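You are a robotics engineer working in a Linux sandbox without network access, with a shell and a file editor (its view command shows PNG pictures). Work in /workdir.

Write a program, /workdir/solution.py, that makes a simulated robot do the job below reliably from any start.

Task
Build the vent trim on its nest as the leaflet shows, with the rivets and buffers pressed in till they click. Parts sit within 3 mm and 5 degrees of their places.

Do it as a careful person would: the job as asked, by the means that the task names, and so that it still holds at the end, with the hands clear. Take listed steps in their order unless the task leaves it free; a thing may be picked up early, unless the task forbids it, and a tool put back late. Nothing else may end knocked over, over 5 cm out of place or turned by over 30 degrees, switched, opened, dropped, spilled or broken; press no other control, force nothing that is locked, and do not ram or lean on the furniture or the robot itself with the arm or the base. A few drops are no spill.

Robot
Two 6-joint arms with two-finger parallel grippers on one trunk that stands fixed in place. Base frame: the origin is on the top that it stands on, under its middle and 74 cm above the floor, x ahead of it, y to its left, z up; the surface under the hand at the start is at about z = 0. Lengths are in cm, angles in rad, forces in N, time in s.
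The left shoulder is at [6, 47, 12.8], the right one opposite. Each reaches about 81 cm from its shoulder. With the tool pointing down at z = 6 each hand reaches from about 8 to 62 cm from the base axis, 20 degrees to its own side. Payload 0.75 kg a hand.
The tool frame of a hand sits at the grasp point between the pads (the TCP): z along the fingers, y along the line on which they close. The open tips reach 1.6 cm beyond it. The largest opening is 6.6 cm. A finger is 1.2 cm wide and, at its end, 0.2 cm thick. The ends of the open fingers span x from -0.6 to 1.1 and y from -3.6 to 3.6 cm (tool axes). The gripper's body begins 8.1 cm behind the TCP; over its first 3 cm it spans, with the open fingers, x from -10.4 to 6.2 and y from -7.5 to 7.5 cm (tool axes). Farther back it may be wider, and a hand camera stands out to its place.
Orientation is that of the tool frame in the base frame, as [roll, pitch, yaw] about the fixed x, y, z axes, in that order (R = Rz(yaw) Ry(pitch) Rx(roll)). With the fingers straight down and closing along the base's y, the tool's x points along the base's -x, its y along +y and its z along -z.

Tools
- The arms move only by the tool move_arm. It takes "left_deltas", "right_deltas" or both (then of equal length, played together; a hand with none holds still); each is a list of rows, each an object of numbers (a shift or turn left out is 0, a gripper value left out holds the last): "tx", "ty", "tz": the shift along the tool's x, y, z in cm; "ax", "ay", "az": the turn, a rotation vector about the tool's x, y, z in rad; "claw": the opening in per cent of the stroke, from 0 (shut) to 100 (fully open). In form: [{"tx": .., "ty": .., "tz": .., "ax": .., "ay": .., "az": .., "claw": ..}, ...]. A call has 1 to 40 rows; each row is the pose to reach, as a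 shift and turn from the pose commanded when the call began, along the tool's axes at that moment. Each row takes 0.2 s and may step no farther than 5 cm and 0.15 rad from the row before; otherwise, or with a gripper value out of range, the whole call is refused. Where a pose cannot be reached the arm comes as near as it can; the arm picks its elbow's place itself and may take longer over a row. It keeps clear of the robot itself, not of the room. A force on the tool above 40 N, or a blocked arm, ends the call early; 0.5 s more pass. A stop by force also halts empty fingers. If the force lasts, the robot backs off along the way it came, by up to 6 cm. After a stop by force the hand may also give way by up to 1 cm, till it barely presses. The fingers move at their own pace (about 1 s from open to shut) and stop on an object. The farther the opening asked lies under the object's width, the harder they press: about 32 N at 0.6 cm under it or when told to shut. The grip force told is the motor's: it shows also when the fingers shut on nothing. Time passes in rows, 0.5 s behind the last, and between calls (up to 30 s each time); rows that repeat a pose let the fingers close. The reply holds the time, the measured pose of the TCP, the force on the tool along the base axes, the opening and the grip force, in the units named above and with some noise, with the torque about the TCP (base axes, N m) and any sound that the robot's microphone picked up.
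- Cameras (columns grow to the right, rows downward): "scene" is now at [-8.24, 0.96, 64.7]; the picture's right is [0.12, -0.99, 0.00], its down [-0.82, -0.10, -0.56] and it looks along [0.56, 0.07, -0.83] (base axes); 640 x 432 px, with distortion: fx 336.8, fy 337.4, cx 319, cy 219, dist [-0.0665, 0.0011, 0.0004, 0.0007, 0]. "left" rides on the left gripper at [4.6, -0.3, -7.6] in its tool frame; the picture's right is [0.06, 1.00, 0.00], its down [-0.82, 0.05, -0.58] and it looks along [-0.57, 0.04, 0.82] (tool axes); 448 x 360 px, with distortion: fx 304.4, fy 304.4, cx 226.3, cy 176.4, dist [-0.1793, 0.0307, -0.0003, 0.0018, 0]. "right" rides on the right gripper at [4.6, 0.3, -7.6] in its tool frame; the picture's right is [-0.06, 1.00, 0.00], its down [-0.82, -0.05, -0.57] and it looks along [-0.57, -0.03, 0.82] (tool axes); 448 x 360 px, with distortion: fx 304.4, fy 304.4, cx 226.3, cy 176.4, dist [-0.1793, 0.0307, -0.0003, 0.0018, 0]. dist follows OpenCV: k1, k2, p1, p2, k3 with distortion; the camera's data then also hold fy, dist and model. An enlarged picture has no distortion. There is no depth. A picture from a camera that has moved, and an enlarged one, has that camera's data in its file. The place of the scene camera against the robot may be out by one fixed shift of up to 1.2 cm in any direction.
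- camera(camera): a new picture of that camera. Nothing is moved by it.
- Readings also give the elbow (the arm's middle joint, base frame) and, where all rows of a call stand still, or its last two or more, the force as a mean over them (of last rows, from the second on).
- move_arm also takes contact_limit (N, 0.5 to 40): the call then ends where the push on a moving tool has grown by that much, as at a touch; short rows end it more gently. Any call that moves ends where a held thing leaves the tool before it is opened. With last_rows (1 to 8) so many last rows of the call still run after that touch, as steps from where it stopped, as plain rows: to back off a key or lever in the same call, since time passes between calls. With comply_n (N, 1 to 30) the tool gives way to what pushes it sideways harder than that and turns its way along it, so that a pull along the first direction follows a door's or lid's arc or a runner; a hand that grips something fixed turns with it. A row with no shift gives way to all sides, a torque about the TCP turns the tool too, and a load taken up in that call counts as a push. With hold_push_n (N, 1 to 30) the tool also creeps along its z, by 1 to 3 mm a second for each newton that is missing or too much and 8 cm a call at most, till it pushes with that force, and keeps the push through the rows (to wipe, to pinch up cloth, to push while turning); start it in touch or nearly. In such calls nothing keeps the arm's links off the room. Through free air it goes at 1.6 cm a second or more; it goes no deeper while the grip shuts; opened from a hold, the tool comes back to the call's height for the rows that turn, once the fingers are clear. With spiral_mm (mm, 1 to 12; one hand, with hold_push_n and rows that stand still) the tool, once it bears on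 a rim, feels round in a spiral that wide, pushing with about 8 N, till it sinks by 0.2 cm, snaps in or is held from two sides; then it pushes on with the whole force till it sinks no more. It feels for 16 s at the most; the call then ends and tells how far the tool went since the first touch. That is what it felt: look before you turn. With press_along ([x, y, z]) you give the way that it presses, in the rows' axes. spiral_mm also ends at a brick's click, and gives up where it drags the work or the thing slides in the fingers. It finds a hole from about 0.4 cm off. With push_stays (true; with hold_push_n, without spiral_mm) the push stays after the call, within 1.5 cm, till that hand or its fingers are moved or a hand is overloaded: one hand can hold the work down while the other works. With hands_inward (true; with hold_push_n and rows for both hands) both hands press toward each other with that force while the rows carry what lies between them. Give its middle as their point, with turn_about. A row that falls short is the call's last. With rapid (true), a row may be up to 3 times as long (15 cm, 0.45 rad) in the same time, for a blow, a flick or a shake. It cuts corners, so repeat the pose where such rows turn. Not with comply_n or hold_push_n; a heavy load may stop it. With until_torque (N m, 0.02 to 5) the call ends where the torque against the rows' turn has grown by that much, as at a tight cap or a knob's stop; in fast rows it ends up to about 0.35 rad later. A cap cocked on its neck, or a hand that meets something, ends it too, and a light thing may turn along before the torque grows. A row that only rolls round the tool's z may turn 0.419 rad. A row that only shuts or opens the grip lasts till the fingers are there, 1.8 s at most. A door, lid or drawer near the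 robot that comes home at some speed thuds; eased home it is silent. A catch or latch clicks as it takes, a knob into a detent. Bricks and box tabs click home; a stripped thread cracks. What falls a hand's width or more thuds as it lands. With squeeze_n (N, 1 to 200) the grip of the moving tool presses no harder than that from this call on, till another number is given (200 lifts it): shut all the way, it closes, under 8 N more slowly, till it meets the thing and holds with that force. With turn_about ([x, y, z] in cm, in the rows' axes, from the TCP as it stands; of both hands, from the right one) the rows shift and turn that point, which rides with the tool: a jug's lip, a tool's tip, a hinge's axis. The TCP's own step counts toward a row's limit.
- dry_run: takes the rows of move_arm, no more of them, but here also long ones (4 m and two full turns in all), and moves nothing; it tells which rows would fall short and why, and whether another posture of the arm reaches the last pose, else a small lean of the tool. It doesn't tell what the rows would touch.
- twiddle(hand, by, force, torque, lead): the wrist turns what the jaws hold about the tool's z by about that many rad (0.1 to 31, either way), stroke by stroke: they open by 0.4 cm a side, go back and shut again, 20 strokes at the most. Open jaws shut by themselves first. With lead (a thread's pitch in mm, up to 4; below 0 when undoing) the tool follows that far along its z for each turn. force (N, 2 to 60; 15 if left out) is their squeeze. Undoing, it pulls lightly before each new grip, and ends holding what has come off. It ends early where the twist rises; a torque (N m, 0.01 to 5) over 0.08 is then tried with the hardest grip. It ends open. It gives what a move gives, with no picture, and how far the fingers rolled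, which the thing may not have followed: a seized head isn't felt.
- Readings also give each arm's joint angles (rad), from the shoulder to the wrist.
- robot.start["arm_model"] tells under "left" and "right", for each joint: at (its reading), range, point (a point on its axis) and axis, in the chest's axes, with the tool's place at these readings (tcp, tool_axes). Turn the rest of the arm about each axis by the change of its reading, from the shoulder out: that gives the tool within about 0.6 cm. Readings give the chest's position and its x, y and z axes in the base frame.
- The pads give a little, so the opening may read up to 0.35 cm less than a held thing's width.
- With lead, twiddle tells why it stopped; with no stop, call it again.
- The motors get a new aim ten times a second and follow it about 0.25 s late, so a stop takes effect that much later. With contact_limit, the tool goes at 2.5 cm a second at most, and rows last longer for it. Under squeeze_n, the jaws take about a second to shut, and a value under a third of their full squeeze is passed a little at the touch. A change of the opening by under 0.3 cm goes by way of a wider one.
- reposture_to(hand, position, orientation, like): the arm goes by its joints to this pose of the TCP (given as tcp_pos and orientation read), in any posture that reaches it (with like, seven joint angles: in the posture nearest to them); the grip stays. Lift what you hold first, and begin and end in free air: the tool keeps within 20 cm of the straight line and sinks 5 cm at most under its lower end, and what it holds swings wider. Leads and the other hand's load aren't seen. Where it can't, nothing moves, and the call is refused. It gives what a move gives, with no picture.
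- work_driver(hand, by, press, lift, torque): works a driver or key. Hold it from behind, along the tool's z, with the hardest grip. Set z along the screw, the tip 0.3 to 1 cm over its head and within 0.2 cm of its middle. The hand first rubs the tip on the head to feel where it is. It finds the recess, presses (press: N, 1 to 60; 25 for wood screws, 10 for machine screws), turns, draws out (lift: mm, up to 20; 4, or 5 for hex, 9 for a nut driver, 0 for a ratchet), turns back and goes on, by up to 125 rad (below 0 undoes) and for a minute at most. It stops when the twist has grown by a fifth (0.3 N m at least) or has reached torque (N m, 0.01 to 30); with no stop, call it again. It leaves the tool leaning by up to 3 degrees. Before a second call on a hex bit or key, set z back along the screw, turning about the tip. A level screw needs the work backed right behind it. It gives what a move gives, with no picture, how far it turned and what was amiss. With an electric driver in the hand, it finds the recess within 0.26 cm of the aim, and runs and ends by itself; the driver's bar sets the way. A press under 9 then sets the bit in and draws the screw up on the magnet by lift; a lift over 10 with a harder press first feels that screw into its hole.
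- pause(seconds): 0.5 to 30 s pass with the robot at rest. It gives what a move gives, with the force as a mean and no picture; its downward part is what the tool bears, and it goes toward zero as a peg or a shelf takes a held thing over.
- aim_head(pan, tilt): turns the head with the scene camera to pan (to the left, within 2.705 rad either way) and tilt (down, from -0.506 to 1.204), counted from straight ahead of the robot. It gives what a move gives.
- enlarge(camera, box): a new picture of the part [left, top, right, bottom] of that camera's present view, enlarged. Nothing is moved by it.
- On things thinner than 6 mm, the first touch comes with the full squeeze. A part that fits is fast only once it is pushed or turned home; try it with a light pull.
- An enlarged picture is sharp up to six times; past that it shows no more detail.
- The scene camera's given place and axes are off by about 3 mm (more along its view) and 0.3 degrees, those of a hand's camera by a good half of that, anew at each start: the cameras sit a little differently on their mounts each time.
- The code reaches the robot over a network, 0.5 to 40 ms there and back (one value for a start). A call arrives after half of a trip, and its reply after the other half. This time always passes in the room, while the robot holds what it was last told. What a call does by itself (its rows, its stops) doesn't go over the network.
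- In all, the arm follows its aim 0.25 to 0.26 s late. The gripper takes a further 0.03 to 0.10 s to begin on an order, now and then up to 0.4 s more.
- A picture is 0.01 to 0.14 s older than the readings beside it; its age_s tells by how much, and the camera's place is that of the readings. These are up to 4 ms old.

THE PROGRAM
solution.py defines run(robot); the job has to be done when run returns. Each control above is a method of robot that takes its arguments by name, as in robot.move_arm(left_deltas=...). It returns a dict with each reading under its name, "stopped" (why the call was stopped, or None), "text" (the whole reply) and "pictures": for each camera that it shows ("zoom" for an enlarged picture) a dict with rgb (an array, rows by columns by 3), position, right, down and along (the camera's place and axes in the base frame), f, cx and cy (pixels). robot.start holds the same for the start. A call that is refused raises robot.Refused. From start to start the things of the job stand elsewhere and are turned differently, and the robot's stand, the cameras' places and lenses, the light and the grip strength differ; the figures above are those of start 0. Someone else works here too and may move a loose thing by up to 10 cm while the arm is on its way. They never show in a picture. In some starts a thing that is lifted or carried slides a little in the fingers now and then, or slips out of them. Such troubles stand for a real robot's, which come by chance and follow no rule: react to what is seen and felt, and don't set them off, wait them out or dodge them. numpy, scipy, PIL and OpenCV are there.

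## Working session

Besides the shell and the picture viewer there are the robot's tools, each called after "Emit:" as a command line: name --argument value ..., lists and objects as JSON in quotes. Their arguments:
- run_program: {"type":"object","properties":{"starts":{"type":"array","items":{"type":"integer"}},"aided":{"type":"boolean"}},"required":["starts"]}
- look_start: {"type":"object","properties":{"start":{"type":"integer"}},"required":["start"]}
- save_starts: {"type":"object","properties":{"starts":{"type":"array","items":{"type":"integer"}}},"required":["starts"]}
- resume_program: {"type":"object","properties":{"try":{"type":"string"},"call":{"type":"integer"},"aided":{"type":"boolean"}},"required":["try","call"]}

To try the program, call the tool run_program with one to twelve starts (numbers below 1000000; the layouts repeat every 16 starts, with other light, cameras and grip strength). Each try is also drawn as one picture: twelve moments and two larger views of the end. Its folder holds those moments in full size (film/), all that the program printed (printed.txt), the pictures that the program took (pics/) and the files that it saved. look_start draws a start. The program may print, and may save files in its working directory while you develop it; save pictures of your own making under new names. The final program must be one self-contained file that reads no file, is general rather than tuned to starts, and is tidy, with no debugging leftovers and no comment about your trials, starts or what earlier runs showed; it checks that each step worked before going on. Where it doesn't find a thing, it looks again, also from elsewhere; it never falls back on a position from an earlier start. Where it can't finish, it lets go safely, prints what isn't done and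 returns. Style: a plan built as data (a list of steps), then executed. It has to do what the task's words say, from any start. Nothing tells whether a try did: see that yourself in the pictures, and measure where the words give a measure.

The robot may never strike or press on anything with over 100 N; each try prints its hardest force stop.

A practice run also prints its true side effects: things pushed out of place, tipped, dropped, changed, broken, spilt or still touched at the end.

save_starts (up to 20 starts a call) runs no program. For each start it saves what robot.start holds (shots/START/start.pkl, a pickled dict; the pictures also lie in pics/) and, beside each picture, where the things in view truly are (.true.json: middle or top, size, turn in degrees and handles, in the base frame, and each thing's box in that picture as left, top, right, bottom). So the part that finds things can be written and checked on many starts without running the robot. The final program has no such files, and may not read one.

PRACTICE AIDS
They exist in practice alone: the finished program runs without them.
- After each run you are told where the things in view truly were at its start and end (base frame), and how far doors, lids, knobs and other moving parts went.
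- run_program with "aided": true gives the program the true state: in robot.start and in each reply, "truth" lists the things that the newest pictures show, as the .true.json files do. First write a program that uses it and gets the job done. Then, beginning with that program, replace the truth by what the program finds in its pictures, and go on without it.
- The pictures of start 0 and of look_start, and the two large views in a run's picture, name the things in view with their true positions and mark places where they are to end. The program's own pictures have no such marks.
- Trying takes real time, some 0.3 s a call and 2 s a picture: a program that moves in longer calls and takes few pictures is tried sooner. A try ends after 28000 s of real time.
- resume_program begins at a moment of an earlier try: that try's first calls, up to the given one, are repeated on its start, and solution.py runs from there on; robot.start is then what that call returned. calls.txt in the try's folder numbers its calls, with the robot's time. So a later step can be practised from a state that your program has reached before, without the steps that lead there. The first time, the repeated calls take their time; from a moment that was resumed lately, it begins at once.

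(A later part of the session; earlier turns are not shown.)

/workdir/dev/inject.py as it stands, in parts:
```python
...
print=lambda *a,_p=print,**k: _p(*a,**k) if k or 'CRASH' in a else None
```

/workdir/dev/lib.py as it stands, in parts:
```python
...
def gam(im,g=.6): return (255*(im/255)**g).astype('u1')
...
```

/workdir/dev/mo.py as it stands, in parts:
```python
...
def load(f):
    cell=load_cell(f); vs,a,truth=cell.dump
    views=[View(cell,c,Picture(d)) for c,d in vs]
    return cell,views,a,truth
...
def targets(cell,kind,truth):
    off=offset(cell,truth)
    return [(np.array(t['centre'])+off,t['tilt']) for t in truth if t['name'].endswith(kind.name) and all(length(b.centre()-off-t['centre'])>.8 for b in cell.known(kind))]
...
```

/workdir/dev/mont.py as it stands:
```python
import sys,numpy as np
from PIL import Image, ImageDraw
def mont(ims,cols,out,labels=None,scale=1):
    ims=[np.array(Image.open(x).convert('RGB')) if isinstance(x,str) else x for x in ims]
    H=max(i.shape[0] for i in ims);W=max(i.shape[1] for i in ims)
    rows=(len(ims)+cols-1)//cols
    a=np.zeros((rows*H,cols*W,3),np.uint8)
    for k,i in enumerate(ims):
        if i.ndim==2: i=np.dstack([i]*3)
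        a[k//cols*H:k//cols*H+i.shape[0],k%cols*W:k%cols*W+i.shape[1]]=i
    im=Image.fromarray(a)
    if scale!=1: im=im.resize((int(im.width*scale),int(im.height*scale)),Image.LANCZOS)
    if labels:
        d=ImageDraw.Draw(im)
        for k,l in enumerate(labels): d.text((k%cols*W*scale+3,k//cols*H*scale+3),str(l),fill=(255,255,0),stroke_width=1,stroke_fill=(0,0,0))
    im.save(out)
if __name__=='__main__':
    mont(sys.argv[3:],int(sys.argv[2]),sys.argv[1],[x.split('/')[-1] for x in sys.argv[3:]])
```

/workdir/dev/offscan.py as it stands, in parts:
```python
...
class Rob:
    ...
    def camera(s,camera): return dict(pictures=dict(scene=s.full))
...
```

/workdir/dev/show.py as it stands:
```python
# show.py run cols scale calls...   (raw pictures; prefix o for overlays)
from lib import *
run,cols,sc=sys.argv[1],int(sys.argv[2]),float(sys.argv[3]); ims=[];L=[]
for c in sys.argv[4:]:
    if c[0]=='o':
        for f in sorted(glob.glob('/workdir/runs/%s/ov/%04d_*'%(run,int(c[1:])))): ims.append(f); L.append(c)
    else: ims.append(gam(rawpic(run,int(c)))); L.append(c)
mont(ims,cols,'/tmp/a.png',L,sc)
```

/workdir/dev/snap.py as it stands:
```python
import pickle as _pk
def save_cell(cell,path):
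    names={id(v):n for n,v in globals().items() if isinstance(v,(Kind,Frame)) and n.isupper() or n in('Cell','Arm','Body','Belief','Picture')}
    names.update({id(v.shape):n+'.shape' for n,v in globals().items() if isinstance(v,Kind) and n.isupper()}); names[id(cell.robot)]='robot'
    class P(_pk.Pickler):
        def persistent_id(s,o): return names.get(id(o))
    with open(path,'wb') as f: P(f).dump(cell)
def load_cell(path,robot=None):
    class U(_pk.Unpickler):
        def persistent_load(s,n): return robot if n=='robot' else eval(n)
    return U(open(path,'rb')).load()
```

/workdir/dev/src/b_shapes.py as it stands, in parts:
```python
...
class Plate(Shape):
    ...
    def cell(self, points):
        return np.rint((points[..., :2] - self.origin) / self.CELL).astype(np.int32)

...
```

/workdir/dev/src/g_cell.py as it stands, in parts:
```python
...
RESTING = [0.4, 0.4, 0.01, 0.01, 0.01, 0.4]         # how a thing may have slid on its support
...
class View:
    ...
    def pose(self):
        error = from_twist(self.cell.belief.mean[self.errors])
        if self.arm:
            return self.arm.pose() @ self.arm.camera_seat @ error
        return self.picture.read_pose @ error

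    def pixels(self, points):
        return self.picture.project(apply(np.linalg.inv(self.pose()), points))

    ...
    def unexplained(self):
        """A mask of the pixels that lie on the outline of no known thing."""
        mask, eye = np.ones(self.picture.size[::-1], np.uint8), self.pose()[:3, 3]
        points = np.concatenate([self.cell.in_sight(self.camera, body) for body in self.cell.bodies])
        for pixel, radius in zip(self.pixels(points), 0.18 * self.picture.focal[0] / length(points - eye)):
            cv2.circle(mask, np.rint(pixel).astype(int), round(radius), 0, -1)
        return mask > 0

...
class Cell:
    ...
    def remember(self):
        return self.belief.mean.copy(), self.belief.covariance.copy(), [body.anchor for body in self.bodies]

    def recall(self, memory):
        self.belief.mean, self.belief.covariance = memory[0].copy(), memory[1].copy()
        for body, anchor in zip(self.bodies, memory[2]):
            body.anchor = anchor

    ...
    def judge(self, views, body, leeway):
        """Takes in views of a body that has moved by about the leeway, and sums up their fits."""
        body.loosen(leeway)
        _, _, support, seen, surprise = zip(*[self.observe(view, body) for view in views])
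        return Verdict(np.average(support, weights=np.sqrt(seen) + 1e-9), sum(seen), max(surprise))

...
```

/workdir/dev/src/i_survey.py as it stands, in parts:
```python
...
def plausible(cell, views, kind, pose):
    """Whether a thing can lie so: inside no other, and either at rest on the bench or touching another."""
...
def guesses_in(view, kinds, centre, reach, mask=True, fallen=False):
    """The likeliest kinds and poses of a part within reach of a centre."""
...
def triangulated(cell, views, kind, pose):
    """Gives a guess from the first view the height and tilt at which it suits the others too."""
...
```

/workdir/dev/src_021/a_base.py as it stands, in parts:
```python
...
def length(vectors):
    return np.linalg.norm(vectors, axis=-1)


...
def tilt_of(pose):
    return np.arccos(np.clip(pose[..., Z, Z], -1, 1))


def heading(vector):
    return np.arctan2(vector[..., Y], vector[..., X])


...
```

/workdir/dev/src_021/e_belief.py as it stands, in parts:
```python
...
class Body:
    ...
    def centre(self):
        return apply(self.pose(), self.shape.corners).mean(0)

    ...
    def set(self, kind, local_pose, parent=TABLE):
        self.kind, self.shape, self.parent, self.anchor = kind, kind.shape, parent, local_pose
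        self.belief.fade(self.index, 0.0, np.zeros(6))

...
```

```bash
cd /workdir/dev; cat > t1.py <<'EOF'
from mo import *
import lib
def d(T): return '%s tilt %.0f yaw %.0f'%(T[:3,3].round(1),np.degrees(tilt_of(T)),np.degrees(heading(T[:3,0])))
for name in sys.argv[1:]:
    s,c=name.split('/'); cell,views,a,truth=load('/workdir/runs/022_start%s/mo/%s.pkl'%(s,c)); kind,pose,centre,reach=a
    print(name,kind.name,sorted(targets(cell,kind,truth),key=lambda t:length(t[0][:2]-centre[:2]))[:1],'last',d(pose))
    masks=[v.unexplained() for v in views]
    for order,mask in zip((views,views[::-1]),masks):
        for g in [(kind,pose),*guesses_in(order[0],[kind],centre,reach,mask,True)]:
            k,p=triangulated(cell,order,*g); m=cell.remember(); cell.spare.set(k,p); v=cell.judge(views,cell.spare,RESTING); P=cell.spare.pose(); c=cell.spare.centre(); cell.recall(m)
            print('  ',order[0].camera[0],d(g[1]),'->',c.round(1),'tilt %.0f sup %.2f seen %.0f'%(np.degrees(tilt_of(P)),v.support,v.seen),plausible(cell,views,kind,P))
EOF
export OMP_NUM_THREADS=1 OPENBLAS_NUM_THREADS=1; python3 t1.py 80/599 84/684 84/245 90/439 95/756 95/1135
```

```text
80/599 rim [(array([35.531,  2.092,  3.721]), 1)] last [35.1  1.5  6.1] tilt 0 yaw -90
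   r [35.1  1.5  6.1] tilt 0 yaw -90 -> [35.4  2.1  3.7] tilt 1 sup 0.73 seen 186 False
   r [34.2  3.1  1.2] tilt 0 yaw -89 -> [35.4  2.1  3.7] tilt 1 sup 0.73 seen 186 False
   r [33.6  2.4  1.2] tilt 0 yaw -76 -> [35.4  2.1  3.7] tilt 1 sup 0.73 seen 186 False
   s [35.1  1.5  6.1] tilt 0 yaw -90 -> [35.4  2.1  3.7] tilt 1 sup 0.73 seen 187 False
   s [36.7  2.1  1.2] tilt 0 yaw -86 -> [35.4  2.1  3.7] tilt 1 sup 0.73 seen 186 False
84/684 rim [(array([38.304, 15.711,  2.421]), 13)] last [37.5  8.5  6. ] tilt 0 yaw -64
   l [37.5  8.5  6. ] tilt 0 yaw -64 -> [36.8  9.8  5.6] tilt 22 sup 0.14 seen 186 False
   l [37.8 14.1  1.2] tilt 0 yaw -29 -> [38.  15.   2.1] tilt 7 sup 0.52 seen 161 True
   l [38.2 15.4  1.2] tilt 0 yaw -39 -> [38.3 15.7  2.3] tilt 13 sup 0.76 seen 171 False
   s [37.5  8.5  6. ] tilt 0 yaw -64 -> [38.4 10.8  7.4] tilt 14 sup 0.11 seen 180 False
   s [38.8 16.3  1.2] tilt 0 yaw -35 -> [38.3 15.7  2.3] tilt 13 sup 0.76 seen 171 False
84/245 long vane [(array([ 35.399, -14.308,   1.884]), 16)] last [35.5 -5.7  4.9] tilt 0 yaw -123
   r [35.5 -5.7  4.9] tilt 0 yaw -123 -> [35.9 -5.1  4.7] tilt 24 sup 0.15 seen 92 False
   r [ 35.7 -14.5   2.7] tilt 180 yaw -117 -> [ 35.6 -14.4   1. ] tilt 169 sup 0.67 seen 63 False
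   s [35.5 -5.7  4.9] tilt 0 yaw -123 -> [34.  -6.2  4.6] tilt 24 sup 0.19 seen 85 True
   s [ 34.9 -14.1   2.7] tilt 180 yaw -117 -> [ 35.1 -14.1   1.1] tilt 171 sup 0.69 seen 56 False
   s [ 36.1 -13.9   1.9] tilt 90 yaw -117 -> [ 35.1 -14.3   2.2] tilt 100 sup 0.53 seen 55 True
   s [ 35.4 -14.3   1.2] tilt 0 yaw 63 -> [ 35.2 -14.3   1.9] tilt 10 sup 0.69 seen 99 False
   s [ 34.9 -12.9   2.7] tilt 180 yaw -130 -> [ 35.1 -14.1   1.1] tilt 171 sup 0.69 seen 56 False
90/439 rivet [(array([ 32.028, -19.136,   0.515]), 77)] last [ 36.2 -13.1   6.1] tilt 34 yaw 67
   r [ 36.2 -13.1   6.1] tilt 34 yaw 67 -> [ 38.7 -13.9   6. ] tilt 52 sup 0.34 seen 20 False
   r [ 35.4 -20.2   2.8] tilt 45 yaw -42 -> [ 32.6 -19.4  -0.1] tilt 56 sup 0.59 seen 17 False
   r [ 34.9 -20.    2.8] tilt 45 yaw -66 -> [ 33.  -19.1  -0.1] tilt 37 sup 0.38 seen 16 False
   r [ 33.9 -19.7   1.9] tilt 77 yaw -15 -> [ 32.6 -19.3   0.5] tilt 81 sup 0.43 seen 20 True
   r [ 34.2 -19.5   2.1] tilt 125 yaw -45 -> [ 32.4 -19.   -0.9] tilt 133 sup 0.41 seen 23 False
   r [ 34.3 -19.6   2.1] tilt 125 yaw -15 -> [ 32.6 -19.4  -0.3] tilt 139 sup 0.45 seen 23 False
   r [ 34.1 -19.5   1.9] tilt 77 yaw -84 -> [ 36.3 -19.3   3. ] tilt 106 sup 0.26 seen 22 False
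   s [ 36.2 -13.1   6.1] tilt 34 yaw 67 -> [ 39.2 -14.3   6.1] tilt 30 sup 0.46 seen 20 False
   s [ 32.  -18.9   1.9] tilt 77 yaw -15 -> [ 32.2 -19.2   0.3] tilt 87 sup 0.61 seen 21 False
   s [ 31.9 -18.8   2.1] tilt 125 yaw 164 -> [ 32.3 -19.2   0.2] tilt 82 sup 0.64 seen 20 False
   s [ 31.7 -18.8   2.8] tilt 45 yaw -17 -> [ 32.7 -19.4  -0.6] tilt 30 sup 0.57 seen 16 False
   s [ 29.5 -18.2   2.1] tilt 125 yaw -15 -> [ 29.1 -17.9   4.1] tilt 118 sup 0.22 seen 21 False
95/756 rivet [(array([31.708, -3.596,  3.982]), 76)] last [31.5 -4.6  7.5] tilt 0 yaw 15
   l [31.5 -4.6  7.5] tilt 0 yaw 15 -> [30.8 -5.8  6.6] tilt 25 sup 0.35 seen 11 False
   l [30.8 -3.7  2.8] tilt 45 yaw 41 -> [31.4 -3.1  3.4] tilt 30 sup 0.57 seen 14 False
   l [31.  -3.8  2.8] tilt 45 yaw 82 -> [31.2 -3.2  3.7] tilt 45 sup 0.50 seen 15 True
   l [30.5 -4.2  2.1] tilt 125 yaw 52 -> [30.7 -3.6  3. ] tilt 135 sup 0.39 seen 16 False
   s [31.5 -4.6  7.5] tilt 0 yaw 15 -> [31.2 -6.2  6.8] tilt 23 sup 0.42 seen 10 False
   s [33.2 -2.9  1.9] tilt 77 yaw 90 -> [32.8 -3.7  1.9] tilt 77 sup 0.00 seen 0 False
95/1135 buffer [(array([ 46.016, -26.21 ,   1.107]), 130)] last [ 46.5 -26.3   0.7] tilt 73 yaw 142
   r [ 46.5 -26.3   0.7] tilt 73 yaw 142 -> [ 46.3 -26.4   0.2] tilt 42 sup 0.47 seen 16 False
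   r [ 46.5 -26.9   0.9] tilt 45 yaw -120 -> [ 46.3 -26.3   0.2] tilt 47 sup 0.49 seen 16 False
   r [ 46.1 -26.2   1.1] tilt 125 yaw 87 -> [ 46.1 -26.2   1.1] tilt 130 sup 0.85 seen 21 False
   r [ 46.2 -27.    0.9] tilt 45 yaw -52 -> [ 45.9 -26.1   0.7] tilt 68 sup 0.45 seen 17 False
   r [ 45.9 -26.5   0.8] tilt 90 yaw -48 -> [ 45.8 -26.3   0.4] tilt 81 sup 0.51 seen 19 False
   r [ 45.9 -25.9   0.8] tilt 90 yaw -80 -> [ 46.  -26.1   0.8] tilt 78 sup 0.46 seen 19 True
   r [ 46.3 -26.5   1.1] tilt 125 yaw 104 -> [ 46.1 -26.2   1.1] tilt 130 sup 0.83 seen 21 False
   s [ 46.5 -26.3   0.7] tilt 73 yaw 142 -> [ 46.4 -26.3   0.7] tilt 76 sup 0.61 seen 18 True
   s [ 45.8 -26.6   0.9] tilt 45 yaw 106 -> [ 44.2 -25.9   2.8] tilt 41 sup 0.53 seen 17 False
   s [ 46.2 -26.1   1.1] tilt 125 yaw 69 -> [ 46.1 -26.2   1.1] tilt 130 sup 0.85 seen 21 False
   s [ 46.5 -26.3   0.8] tilt 90 yaw -144 -> [ 46.4 -26.3   0.7] tilt 76 sup 0.61 seen 18 True
   s [ 45.9 -26.6   0.9] tilt 45 yaw 135 -> [ 44.2 -25.9   2.8] tilt 41 sup 0.53 seen 17 False
```

```bash
cd /workdir/dev; cat > t2.py <<'EOF'
from mo import *
ims=[];L=[]
for name in sys.argv[1:]:
    s,c=name.split('/'); cell,views,a,truth=load(glob.glob('/workdir/runs/02[2-9]_start%s/mo/%s.pkl'%(s,c))[0]); kind,pose,centre,reach=a[:4]
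    T=sorted(targets(cell,kind,truth),key=lambda t:length(t[0][:2]-centre[:2]))[:1]
    for v in views:
        im=gam(v.picture.rgb).copy()
        for c,_ in T: cv2.circle(im,np.rint(v.pixels(c)[0]).astype(int),30,(0,255,0),1)
        ims.append(cv2.resize(im,(480,360),interpolation=cv2.INTER_AREA)); L.append(name)
mont(ims,4,'/tmp/a.png',L,1)
EOF
python3 t2.py 84/245 90/439 95/756 95/1135
```

```text
(no output)
```

View /tmp/a.png

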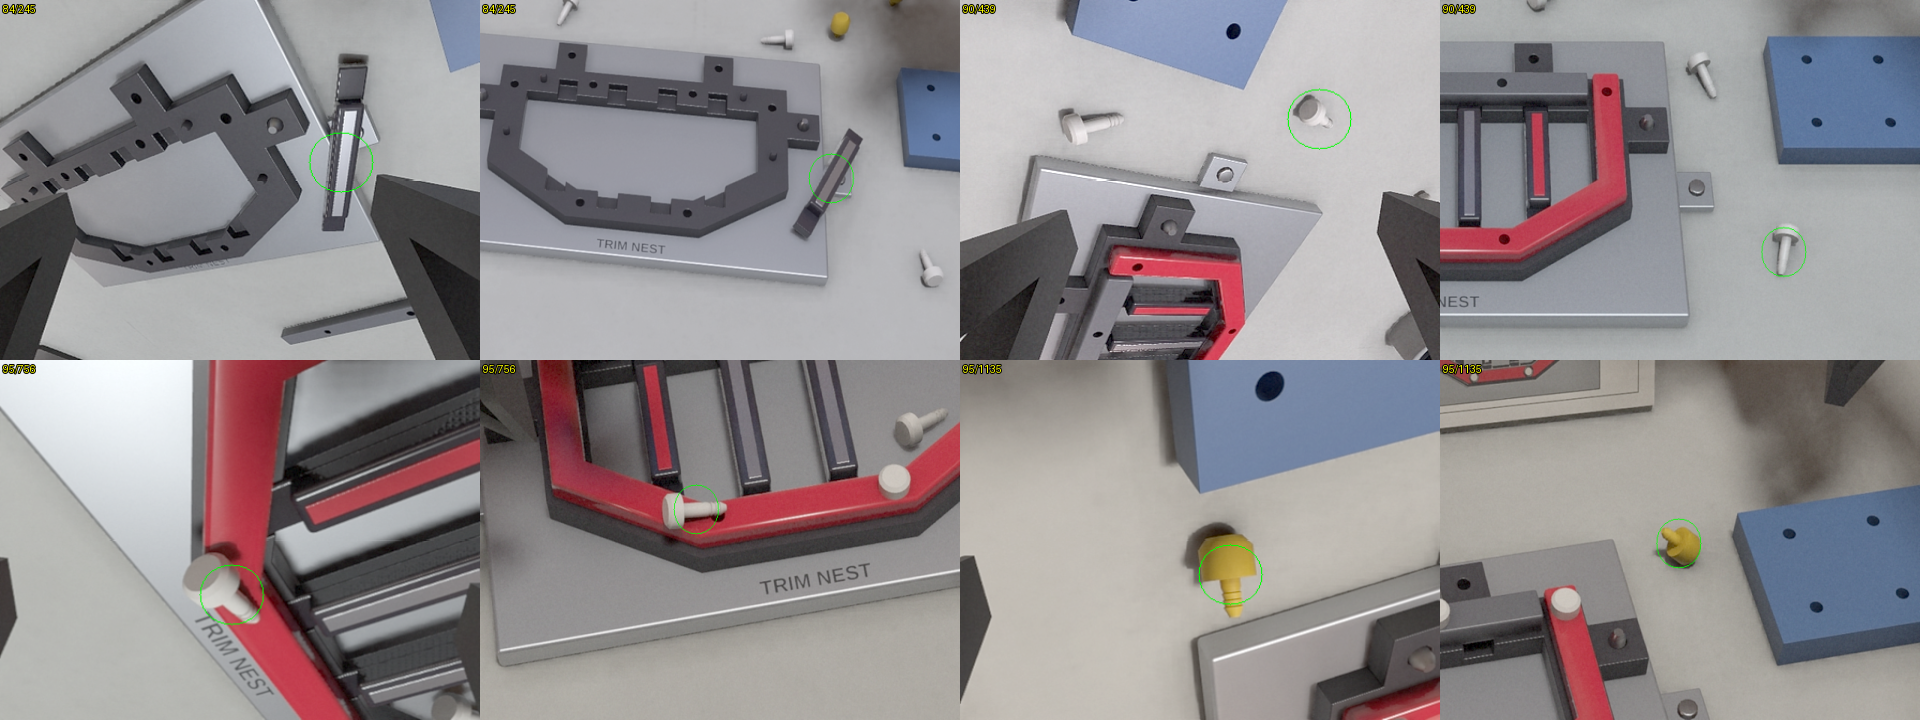

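```bash
cd /workdir/runs; for s in 82 90; do echo "=== $s"; grep -E 'INJECT|ADOPT|TROUBLE|STEP FAILED|== plan' 022_start$s/out.txt | awk -F'[][ ]' '$2>380' | grep -v 'injected drop' | cut -c1-135 | uniq -s 16 | head -70; done
```

```text
=== 82
[407 601/971] == plan rivet cost 0.9 right w 1.4 lean 13 at [ 46.37 -28.02   0.68] tilt 77.3 yaw 163.4 
[452 666/1045] == plan rivet cost 1.0 right w 1.4 lean 13 at [ 45.59 -17.88   0.68] tilt 77.4 yaw 99.1 
[466 686/1057] INJECT rivet 0.28
[479 709/1117]   ADOPT rivet ['l', 's'] 0.61 [ 39.64 -10.8    0.68] tilt 76.2 yaw 126.3 | err [ 0.14 -0.65  0.01] tilt 77
[479 709/1119] == plan rivet cost 1.1 right w 1.4 lean 25 at [47.16 -3.74  0.68] tilt 77.4 yaw -82.8 
[528 795/1261] == plan rivet cost 2.5 right w 1.4 lean 11 at [ 12.65 -26.79   0.68] tilt 77.4 yaw -126.6 VIA [16.61  0.35  0.7 ] tilt 9
[542 835/1282] INJECT rivet 0.95
[550 848/1350]   ADOPT rivet ['r', 's'] 0.76 [14.19 -2.85  0.64] tilt 179.7 yaw 125.5 | err [ 0.19 -0.46 -0.06] tilt 180
[550 848/1381] == plan rivet cost 2.5 right w 1.4 lean 7 at [ 35.79 -38.11   0.68] tilt 77.3 yaw -158.8 VIA [15.65  3.39  0.7 ] tilt 90
[562 896/1403] INJECT rivet 0.70
[572 913/1435]   ADOPT rivet ['l', 's'] 0.76 [15.42 -2.59  0.66] tilt 77.1 yaw 117.5 | err [ 0.13 -0.5   0.  ] tilt 77
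[572 913/1451] == plan rivet cost 2.6 right w 1.4 lean 12 at [ 39.64 -10.8    0.68] tilt 76.2 yaw 126.4 VIA [16.7  4.   0.7] tilt 90.0 
[593 969/1503] == plan rivet cost 0.9 left w 1.4 lean 17 at [16.59  3.82  0.68] tilt 77.4 yaw -2.5 
[642 1035/1664] == plan rivet cost 3.4 right w 0.7 lean -0 at [15.42 -2.59  0.66] tilt 77.1 yaw 117.5 VIA [16.35 -7.39  0.7 ] tilt 90.0
[664 1089/1705] == plan rivet cost 0.8 left w 1.4 lean 21 at [16.15 -7.48  0.68] tilt 77.4 yaw 60.1 
[679 1114/1725] INJECT rivet 0.76
[686 1127/1757]   ADOPT rivet ['l', 's'] 0.64 [32.25  4.96  1.91] tilt 81.9 yaw -81.7 | err [ 0.25 -0.56  0.11] tilt 77
[686 1127/1787] == plan rivet cost 4.6 left w 0.6 lean -48 at [14.17 -2.86  0.64] tilt 179.7 yaw 125.5 VIA [16.7 12.   0.7] tilt 90.0 y
[706 1177/1828] == plan rivet cost 0.8 left w 1.4 lean 17 at [16.35 12.07  0.68] tilt 77.4 yaw 0.7 
[717 1194/1843] INJECT rivet 0.72
[728 1218/1920]   ADOPT rivet ['l', 's'] 0.71 [31.61  5.15  2.26] tilt 133.1 yaw 144.5 | err [ 0.13 -0.65  0.14] tilt 134
[728 1218/1945] == plan rivet cost 10.1 left w 0.6 lean -13 at [31.61  5.15  2.26] tilt 133.1 yaw 144.5 VIA [35.65 23.39  0.7 ] tilt 90
[751 1279/2020] == plan rivet cost 0.8 left w 1.4 lean 17 at [35.83 23.51  0.69] tilt 77.4 yaw -120.1 
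[795 1334/2132] == plan rivet cost 8.6 left w 1.4 lean 18 at [32.25  4.96  1.91] tilt 81.9 yaw -81.6 VIA [16.61  4.35  0.7 ] tilt 90.0 
[808 1368/2187] TROUBLE the fingers have not got the rivet
[809 1370/2198] == plan rivet cost 12.1 left w 0.7 lean -15 at [32.87  5.02  1.91] tilt 81.8 yaw -68.7 VIA [16.7  8.   0.7] tilt 90.0 y
[822 1399/2238] TROUBLE the fingers have not got the rivet
[829 1411/2255]   ADOPT rivet ['r', 's'] 0.72 [32.93  4.97  1.88] tilt 77.3 yaw -66.4 | err [ 0.26 -0.61  0.03] tilt 77
[833 1419/2287]   ADOPT rivet ['r', 's'] 0.71 [32.97  5.    1.91] tilt 74.8 yaw -65.1 | err [ 0.29 -0.59  0.02] tilt 77
[903 1439/2504] == plan rivet cost 13.9 left w 0.7 lean -0 at [32.95  4.99  1.91] tilt 74.8 yaw -66.2 VIA [19.65 15.39  0.7 ] tilt 90.0
[916 1538/2545] TROUBLE the fingers have not got the rivet
[923 1550/2559]   ADOPT rivet ['r', 's'] 0.72 [32.98  5.    1.9 ] tilt 75.0 yaw -68.0 | err [ 0.33 -0.57  0.02] tilt 77
[927 1556/2568]   ADOPT rivet ['r', 's'] 0.71 [32.95  4.97  1.91] tilt 75.0 yaw -65.2 | err [ 0.27 -0.61  0.02] tilt 77
[997 1564/2718] == plan rivet cost 16.0 left w 0.7 lean -0 at [32.95  4.98  1.91] tilt 75.0 yaw -65.4 VIA [20.35 -0.61  0.7 ] tilt 90.0
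[1010 1640/2755] TROUBLE the fingers have not got the rivet
[1015 1646/2779]   ADOPT rivet ['l', 's'] 0.71 [32.93  4.97  1.93] tilt 74.0 yaw -66.9 | err [ 0.27 -0.61  0.04] tilt 77
[1021 1669/2809]   ADOPT rivet ['r', 's'] 0.67 [32.97  4.99  1.91] tilt 75.1 yaw -64.9 | err [ 0.28 -0.6   0.03] tilt 77
[1091 1686/2952] == plan rivet cost 17.7 left w 0.7 lean -0 at [32.96  4.99  1.91] tilt 75.1 yaw -65.1 VIA [20.35  3.39  0.7 ] tilt 90.
[1104 1748/2992] TROUBLE the fingers have not got the rivet
[1109 1754/3012]   ADOPT rivet ['l', 's'] 0.68 [32.95  5.02  1.89] tilt 76.9 yaw -67.8 | err [ 0.29 -0.65  0.03] tilt 77
[1113 1768/3024]   ADOPT rivet ['l', 's'] 0.73 [32.96  5.    1.88] tilt 77.4 yaw -66.7 | err [ 0.29 -0.67  0.03] tilt 77
[1183 1777/3147] TROUBLE no hand can bring the rivet to its place
[1187 1840/3173]   ADOPT rivet ['l', 's'] 0.66 [32.9   4.98  1.88] tilt 77.4 yaw -67.1 | err [ 0.23 -0.69  0.03] tilt 77
[1193 1866/3194]   ADOPT rivet ['r', 's'] 0.70 [32.99  5.02  1.88] tilt 77.4 yaw -64.8 | err [ 0.3  -0.66  0.03] tilt 77
=== 90
[412 651/1047] == plan rivet cost 0.8 right w 1.4 lean 17 at [ 30.45 -17.79   0.68] tilt 77.3 yaw 20.7 
[428 678/1063] INJECT rivet 0.33
[461 721/1188]   ADOPT rivet ['s'] 0.66 [ 32.69 -19.31   0.68] tilt 77.4 yaw -15.7 | err [0.03 0.38 0.03] tilt 77
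[465 735/1211]   ADOPT rivet ['r', 's'] 0.77 [ 32.72 -19.32   0.66] tilt 74.1 yaw -14.3 | err [ 0.06  0.35 -0.03] tilt 77
[465 735/1213] == plan rivet cost 0.8 right w 1.4 lean 14 at [ 32.72 -19.32   0.66] tilt 74.1 yaw -14.3 
[477 756/1227] INJECT rivet 0.16
[484 766/1248]   ADOPT rivet ['r', 's'] 0.75 [ 35.46 -17.51   0.7 ] tilt 180.0 yaw 103.0 | err [ 0.06  0.39 -0.  ] tilt 180
[484 766/1251] == plan rivet cost 0.9 right w 1.4 lean 17 at [ 28.32 -32.36   0.68] tilt 77.4 yaw 146.1 
[529 827/1345] == plan rivet cost 0.9 right w 1.4 lean 17 at [ 59.41 -23.18   0.69] tilt 77.3 yaw 165.4 
[569 881/1426] == plan rivet cost 1.1 right w 1.4 lean 13 at [ 44.51 -15.38   0.68] tilt 77.3 yaw 22.3 
[612 940/1514] == plan rivet cost 1.6 right w 1.4 lean 21 at [ 18.44 -15.27   0.68] tilt 77.3 yaw -123.8 
[628 966/1531] INJECT rivet 0.61
[637 983/1575]   ADOPT rivet ['l', 's'] 0.66 [33.8   1.8   1.88] tilt 77.4 yaw -35.0 | err [0.04 0.39 0.03] tilt 77
[637 983/1619] == plan rivet cost 3.7 left w 1.4 lean -31 at [49.97 -5.35  0.73] tilt 75.3 yaw 125.0 VIA [40.35 20.61  0.7 ] tilt 90.0 
[659 1041/1658] == plan rivet cost 0.9 left w 1.4 lean 17 at [40.32 20.55  0.69] tilt 77.4 yaw 58.7 
[673 1064/1674] INJECT rivet 0.41
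[701 1098/1745]   ADOPT rivet ['s'] 0.77 [53.53 20.24  0.68] tilt 77.4 yaw -159.5 | err [0.07 0.38 0.03] tilt 77
[705 1108/1753]   ADOPT rivet ['l', 's'] 0.78 [53.45 20.16  0.69] tilt 77.4 yaw -158.7 | err [-0.01  0.31  0.04] tilt 77
[705 1108/1753] == plan rivet cost 0.9 left w 1.4 lean 17 at [53.45 20.16  0.69] tilt 77.4 yaw -158.7 
[752 1166/1889] == plan rivet cost 4.6 right w 0.6 lean -48 at [ 35.46 -17.49   0.69] tilt 180.0 yaw 101.0 VIA [ 32.61 -20.35   0.7 ] t
[766 1207/1917] INJECT rivet 0.13
[773 1217/1930]   ADOPT rivet ['r', 's'] 0.73 [ 31.48 -18.18   0.68] tilt 77.3 yaw -173.1 | err [0.06 0.3  0.03] tilt 77
[773 1217/1930] == plan rivet cost 1.0 right w 1.4 lean 21 at [ 31.48 -18.18   0.68] tilt 77.3 yaw -173.1 
[825 1287/2045] == plan rivet cost 9.8 right w 0.7 lean -15 at [33.8   1.81  1.88] tilt 77.4 yaw -34.5 VIA [24.61 -8.35  0.7 ] tilt 90.
[840 1316/2087] TROUBLE the fingers have not got the rivet
[841 1319/2097] == plan rivet cost 11.5 right w 0.7 lean -15 at [33.89  1.84  1.88] tilt 77.5 yaw -27.7 VIA [ 32.61 -16.35   0.7 ] tilt
[853 1339/2135] TROUBLE the fingers have not got the rivet
[858 1347/2151]   ADOPT rivet ['r', 's'] 0.72 [33.87  1.88  1.88] tilt 77.5 yaw -27.4 | err [-0.03  0.39  0.03] tilt 77
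[864 1362/2183]   ADOPT rivet ['l', 's'] 0.69 [33.91  1.88  1.8 ] tilt 84.2 yaw -33.6 | err [0.03 0.47 0.03] tilt 77
[919 1382/2364] == plan rivet cost 8.4 left w 0.7 lean 15 at [33.92  1.88  1.8 ] tilt 84.2 yaw -32.5 VIA [20.61 -0.35  0.7 ] tilt 90.0 
[933 1467/2409] TROUBLE the rivet sits badly in the fingers
[935 1469/2410] TROUBLE stopped in row 1 (left hand): the held thing left the tool; the commanded pose is now the measured one
[940 1474/2441]   ADOPT rivet ['l', 's'] 0.62 [34.63  1.12  1.83] tilt 78.0 yaw -32.3 | err [-0.05  0.29 -0.01] tilt 77
[940 1474/2463] == plan rivet cost 9.2 left w 0.7 lean -0 at [34.63  1.12  1.83] tilt 78.0 yaw -32.3 VIA [23.39  3.65  0.7 ] tilt 90.0 
[953 1527/2507] TROUBLE the fingers have not got the rivet
[954 1529/2516] == plan rivet cost 11.1 left w 0.7 lean 0 at [34.65  1.13  1.83] tilt 78.0 yaw -32.3 VIA [24.35  3.39  0.7 ] tilt 90.0 
[966 1551/2549] TROUBLE the fingers have not got the rivet
[977 1584/2628]   ADOPT rivet ['r', 's'] 0.61 [39.8  -8.8   5.48] tilt 41.0 yaw -25.9 | err [-0.52  0.6   0.46] tilt 5
[977 1584/2628] == plan rivet cost 0.5 right w 1.4 lean 1 at [39.8  -8.8   5.48] tilt 41.0 yaw -25.9 
[992 1619/2656] INJECT rivet 0.29
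[999 1629/2682]   ADOPT rivet ['r', 's'] 0.64 [37.81 -1.93  1.81] tilt 74.7 yaw -143.7 | err [-0.05  0.37 -0.08] tilt 77
[999 1629/2689] TROUBLE no hand can bring the rivet to its place
[999 1629/2689] STEP FAILED rivet in the closing bar
[999 1629/2689] == plan buffer cost 0.8 right w 1.5 lean -28 at [ 60.67 -27.07   1.11] tilt 0.1 yaw 1.4 
[1014 1669/2715] INJECT buffer 0.83
[1021 1679/2744]   ADOPT buffer ['r', 's'] 0.66 [45.29 -3.06  1.94] tilt 89.7 yaw 155.4 | err [ 0.04  0.36 -0.06] tilt 90
[1021 1679/2744] == plan buffer cost 1.5 left w 1.5 lean 30 at [51.68  1.12  0.75] tilt 89.9 yaw 177.2 
[1038 1717/2773] INJECT buffer 0.95
[1051 1748/2824]   ADOPT buffer ['r', 's'] 0.72 [52.75  2.84  0.76] tilt 89.5 yaw -88.3 | err [ 0.06  0.39 -0.04] tilt 90
[1051 1748/2830] == plan buffer cost 3.6 left w 1.5 lean 26 at [52.75  2.84  0.76] tilt 89.5 yaw -88.3 VIA [23.96 -7.97  0.75] tilt 90.
[1073 1803/2875] == plan buffer cost 1.1 right w 1.5 lean 30 at [23.9  -7.91  0.75] tilt 90.0 yaw -30.1 
[1154 1910/3144] TROUBLE the buffer does not go into its seat
[1155 1911/3145] TROUBLE the buffer sits badly in the fingers
[1158 1914/3148] STEP FAILED buffer in a tab
[1159 1914/3149] TROUBLE the buffer sits badly in the fingers
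```

```bash
cd /workdir/runs; for x in "82 803 808" "82 818 822" "82 912 916" "90 836 840" "90 927 935" "90 949 953" "90 962 968"; do set -- $x; awk -F'[][ ]' -v a=$2 -v b=$3 '$2>=a && $2<=b' 022_start$1/out.txt | grep -E 'move|grip|TROUBLE' | cut -c1-150; echo; done; cd ../dev; python3 show.py 022_start82 4 1 804 806 820 914;  cp /tmp/a.png /tmp/b.png; python3 show.py 022_start90 4 1 838 851 930 964; python3 -c "
import cv2,numpy as np
cv2.imwrite('/tmp/a.png',np.vstack([cv2.imread('/tmp/b.png'),cv2.imread('/tmp/a.png')]))"
```

```text
[803 1361/2159]   move l 4 to [33.    4.69  1.71] lean 18 miss [ 0.05 -0.23  1.53] 21.5 mrad F [-6.  10.1 14.9] w 2.11
[804 1363/2166]   move l 4 to [33.    4.69  1.71] lean 18 miss [ 0.06 -0.23  1.53] 23.7 mrad F [-7.1 11.8 15.1] w 2.11
[805 1365/2173]   move l 4 to [33.    4.69  1.71] lean 18 miss [ 0.07 -0.24  1.54] 25.8 mrad F [-6.8  9.9 15.8] w 2.14
[807 1366/2179]   grip l (0.0,) w 0.0 F 23.9
[808 1368/2187]   grip l (np.float64(2.0999999999999996),) w 2.07 F 0.1
[808 1368/2187] TROUBLE the fingers have not got the rivet

[818 1395/2227]   move l 4 to [33.03  4.7   2.22] lean -15 miss [ 0.14 -0.12  1.03] 17.9 mrad F [-2.5  4.1  9.6] w 1.36
[819 1397/2233]   move l 4 to [33.03  4.7   2.22] lean -15 miss [ 0.14 -0.13  1.03] 18.6 mrad F [-4.3  6.3  9.5] w 1.33
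[821 1398/2236]   grip l (0.0,) w 0.0 F 23.6
[822 1399/2238]   grip l (np.float64(1.4),) w 1.33 F 0.0
[822 1399/2238] TROUBLE the fingers have not got the rivet

[912 1533/2533]   move l 3 to [33.04  4.76  2.27] lean -0 miss [ 0.21 -0.24  0.8 ] 17.9 mrad F [0.6 0.2 5.6] w 1.43
[913 1535/2537]   move l 3 to [33.04  4.76  2.27] lean -0 miss [ 0.22 -0.24  0.8 ] 18.4 mrad F [-0.7  0.7  6.9] w 1.43
[915 1536/2542]   grip l (0.0,) w 0.0 F 25.3
[916 1538/2545]   grip l (np.float64(1.4),) w 1.39 F 0.1
[916 1538/2545] TROUBLE the fingers have not got the rivet

[836 1313/2077]   move r 3 to [34.1   1.64  2.22] lean -15 miss [-0.03  0.07  0.49] 7.8 mrad F [-3.7 -5.4  5.7] w 1.39
[837 1314/2083]   move r 3 to [34.1   1.64  2.22] lean -15 miss [-0.03  0.08  0.49] 6.9 mrad F [-1.9 -3.2  6.1] w 1.39
[839 1315/2086]   grip r (0.0,) w 0.0 F 25.6
[840 1316/2087]   grip r (np.float64(1.4),) w 1.39 F 0.1
[840 1316/2087] TROUBLE the fingers have not got the rivet

[927 1461/2387]   move l 3 to [34.07  1.63  2.11] lean 15 miss [ 0.01 -0.05  0.12] 2.5 mrad F [ 1.8 -4.1  2.1] w 1.35
[928 1462/2392]   move l 3 to [34.07  1.63  2.11] lean 15 miss [-0.06  0.04  0.12] 4.6 mrad F [-1.8  4.3 -1.4] w 1.35
[929 1464/2396]   move l 3 to [34.07  1.63  2.11] lean 15 miss [ 0.03 -0.05  0.13] 2.2 mrad F [ 2.3 -4.9  2.5] w 1.32
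[931 1465/2402]   grip l (0.0,) w 0.53 F 32.7
[932 1467/2407]   move l 6 to [34.09  1.48  5.68] lean 15 miss [-0.19  0.09 -0.74] 8.8 mrad F [ 1.7 -4.  -1.6] w 0.0
[933 1467/2409] TROUBLE the rivet sits badly in the fingers
[935 1469/2410]    sync l moved [ 0.01 -0.01 -0.  ] 0.8s sag [-0.  1. -1. -0. -0. -1.]
[935 1469/2410] TROUBLE stopped in row 1 (left hand): the held thing left the tool; the commanded pose is now the measured one

[949 1522/2497]   move l 4 to [34.89  0.98  2.18] lean -0 miss [ 0.19 -0.12  1.75] 22.8 mrad F [-5.9  9.9 14.5] w 1.32
[950 1524/2500]   move l 4 to [34.89  0.98  2.18] lean -0 miss [ 0.2  -0.12  1.75] 24.6 mrad F [-4.4  8.4 14.2] w 1.32
[952 1525/2504]   grip l (0.0,) w 0.0 F 24.0
[953 1527/2507]   grip l (np.float64(1.4),) w 1.39 F 0.0
[953 1527/2507] TROUBLE the fingers have not got the rivet

[962 1546/2538]   move l 4 to [34.94  1.05  2.18] lean 0 miss [ 0.38 -0.27  1.75] 33.5 mrad F [-4.   7.1 10.2] w 1.39
[963 1547/2541]   move l 4 to [34.94  1.05  2.18] lean 0 miss [ 0.4  -0.28  1.75] 32.8 mrad F [-2.   4.4 12.5] w 1.39
[965 1549/2545]   grip l (0.0,) w 0.0 F 25.8
[966 1551/2549]   grip l (np.float64(1.4),) w 1.39 F 0.1
[966 1551/2549] TROUBLE the fingers have not got the rivet
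[967 1553/2550]   move l 6 to [35.78  0.62  7.63] lean 1 miss [-0.1  -0.05  0.15] 5.6 mrad F [-0.7  1.4 -0.6] w 1.39
[968 1554/2551]    sync l moved [ 0.01 -0.02  0.01] 1.0s sag [-1.  5.  4. -2. -3.  0.]
Traceback (most recent call last):
  File "/workdir/dev/show.py", line 7, in <module>
    else: ims.append(gam(rawpic(run,int(c)))); L.append(c)
                         ~~~~~~^^^^^^^^^^^^
  File "/workdir/dev/lib.py", line 22, in rawpic
    def rawpic(run,call): return cv2.imread(picfiles(run)[call])[...,::-1]
                                            ~~~~~~~~~~~~~^^^^^^
KeyError: 804
Traceback (most recent call last):
  File "<string>", line 3, in <module>
    cv2.imwrite('/tmp/a.png',np.vstack([cv2.imread('/tmp/b.png'),cv2.imread('/tmp/a.png')]))
                             ~~~~~~~~~^^^^^^^^^^^^^^^^^^^^^^^^^^^^^^^^^^^^^^^^^^^^^^^^^^^^^
ValueError: all the input array dimensions except for the concatenation axis must match exactly, but along dimension 1, the array at index 0 has size 1920 and the array at index 1 has size 1792
```

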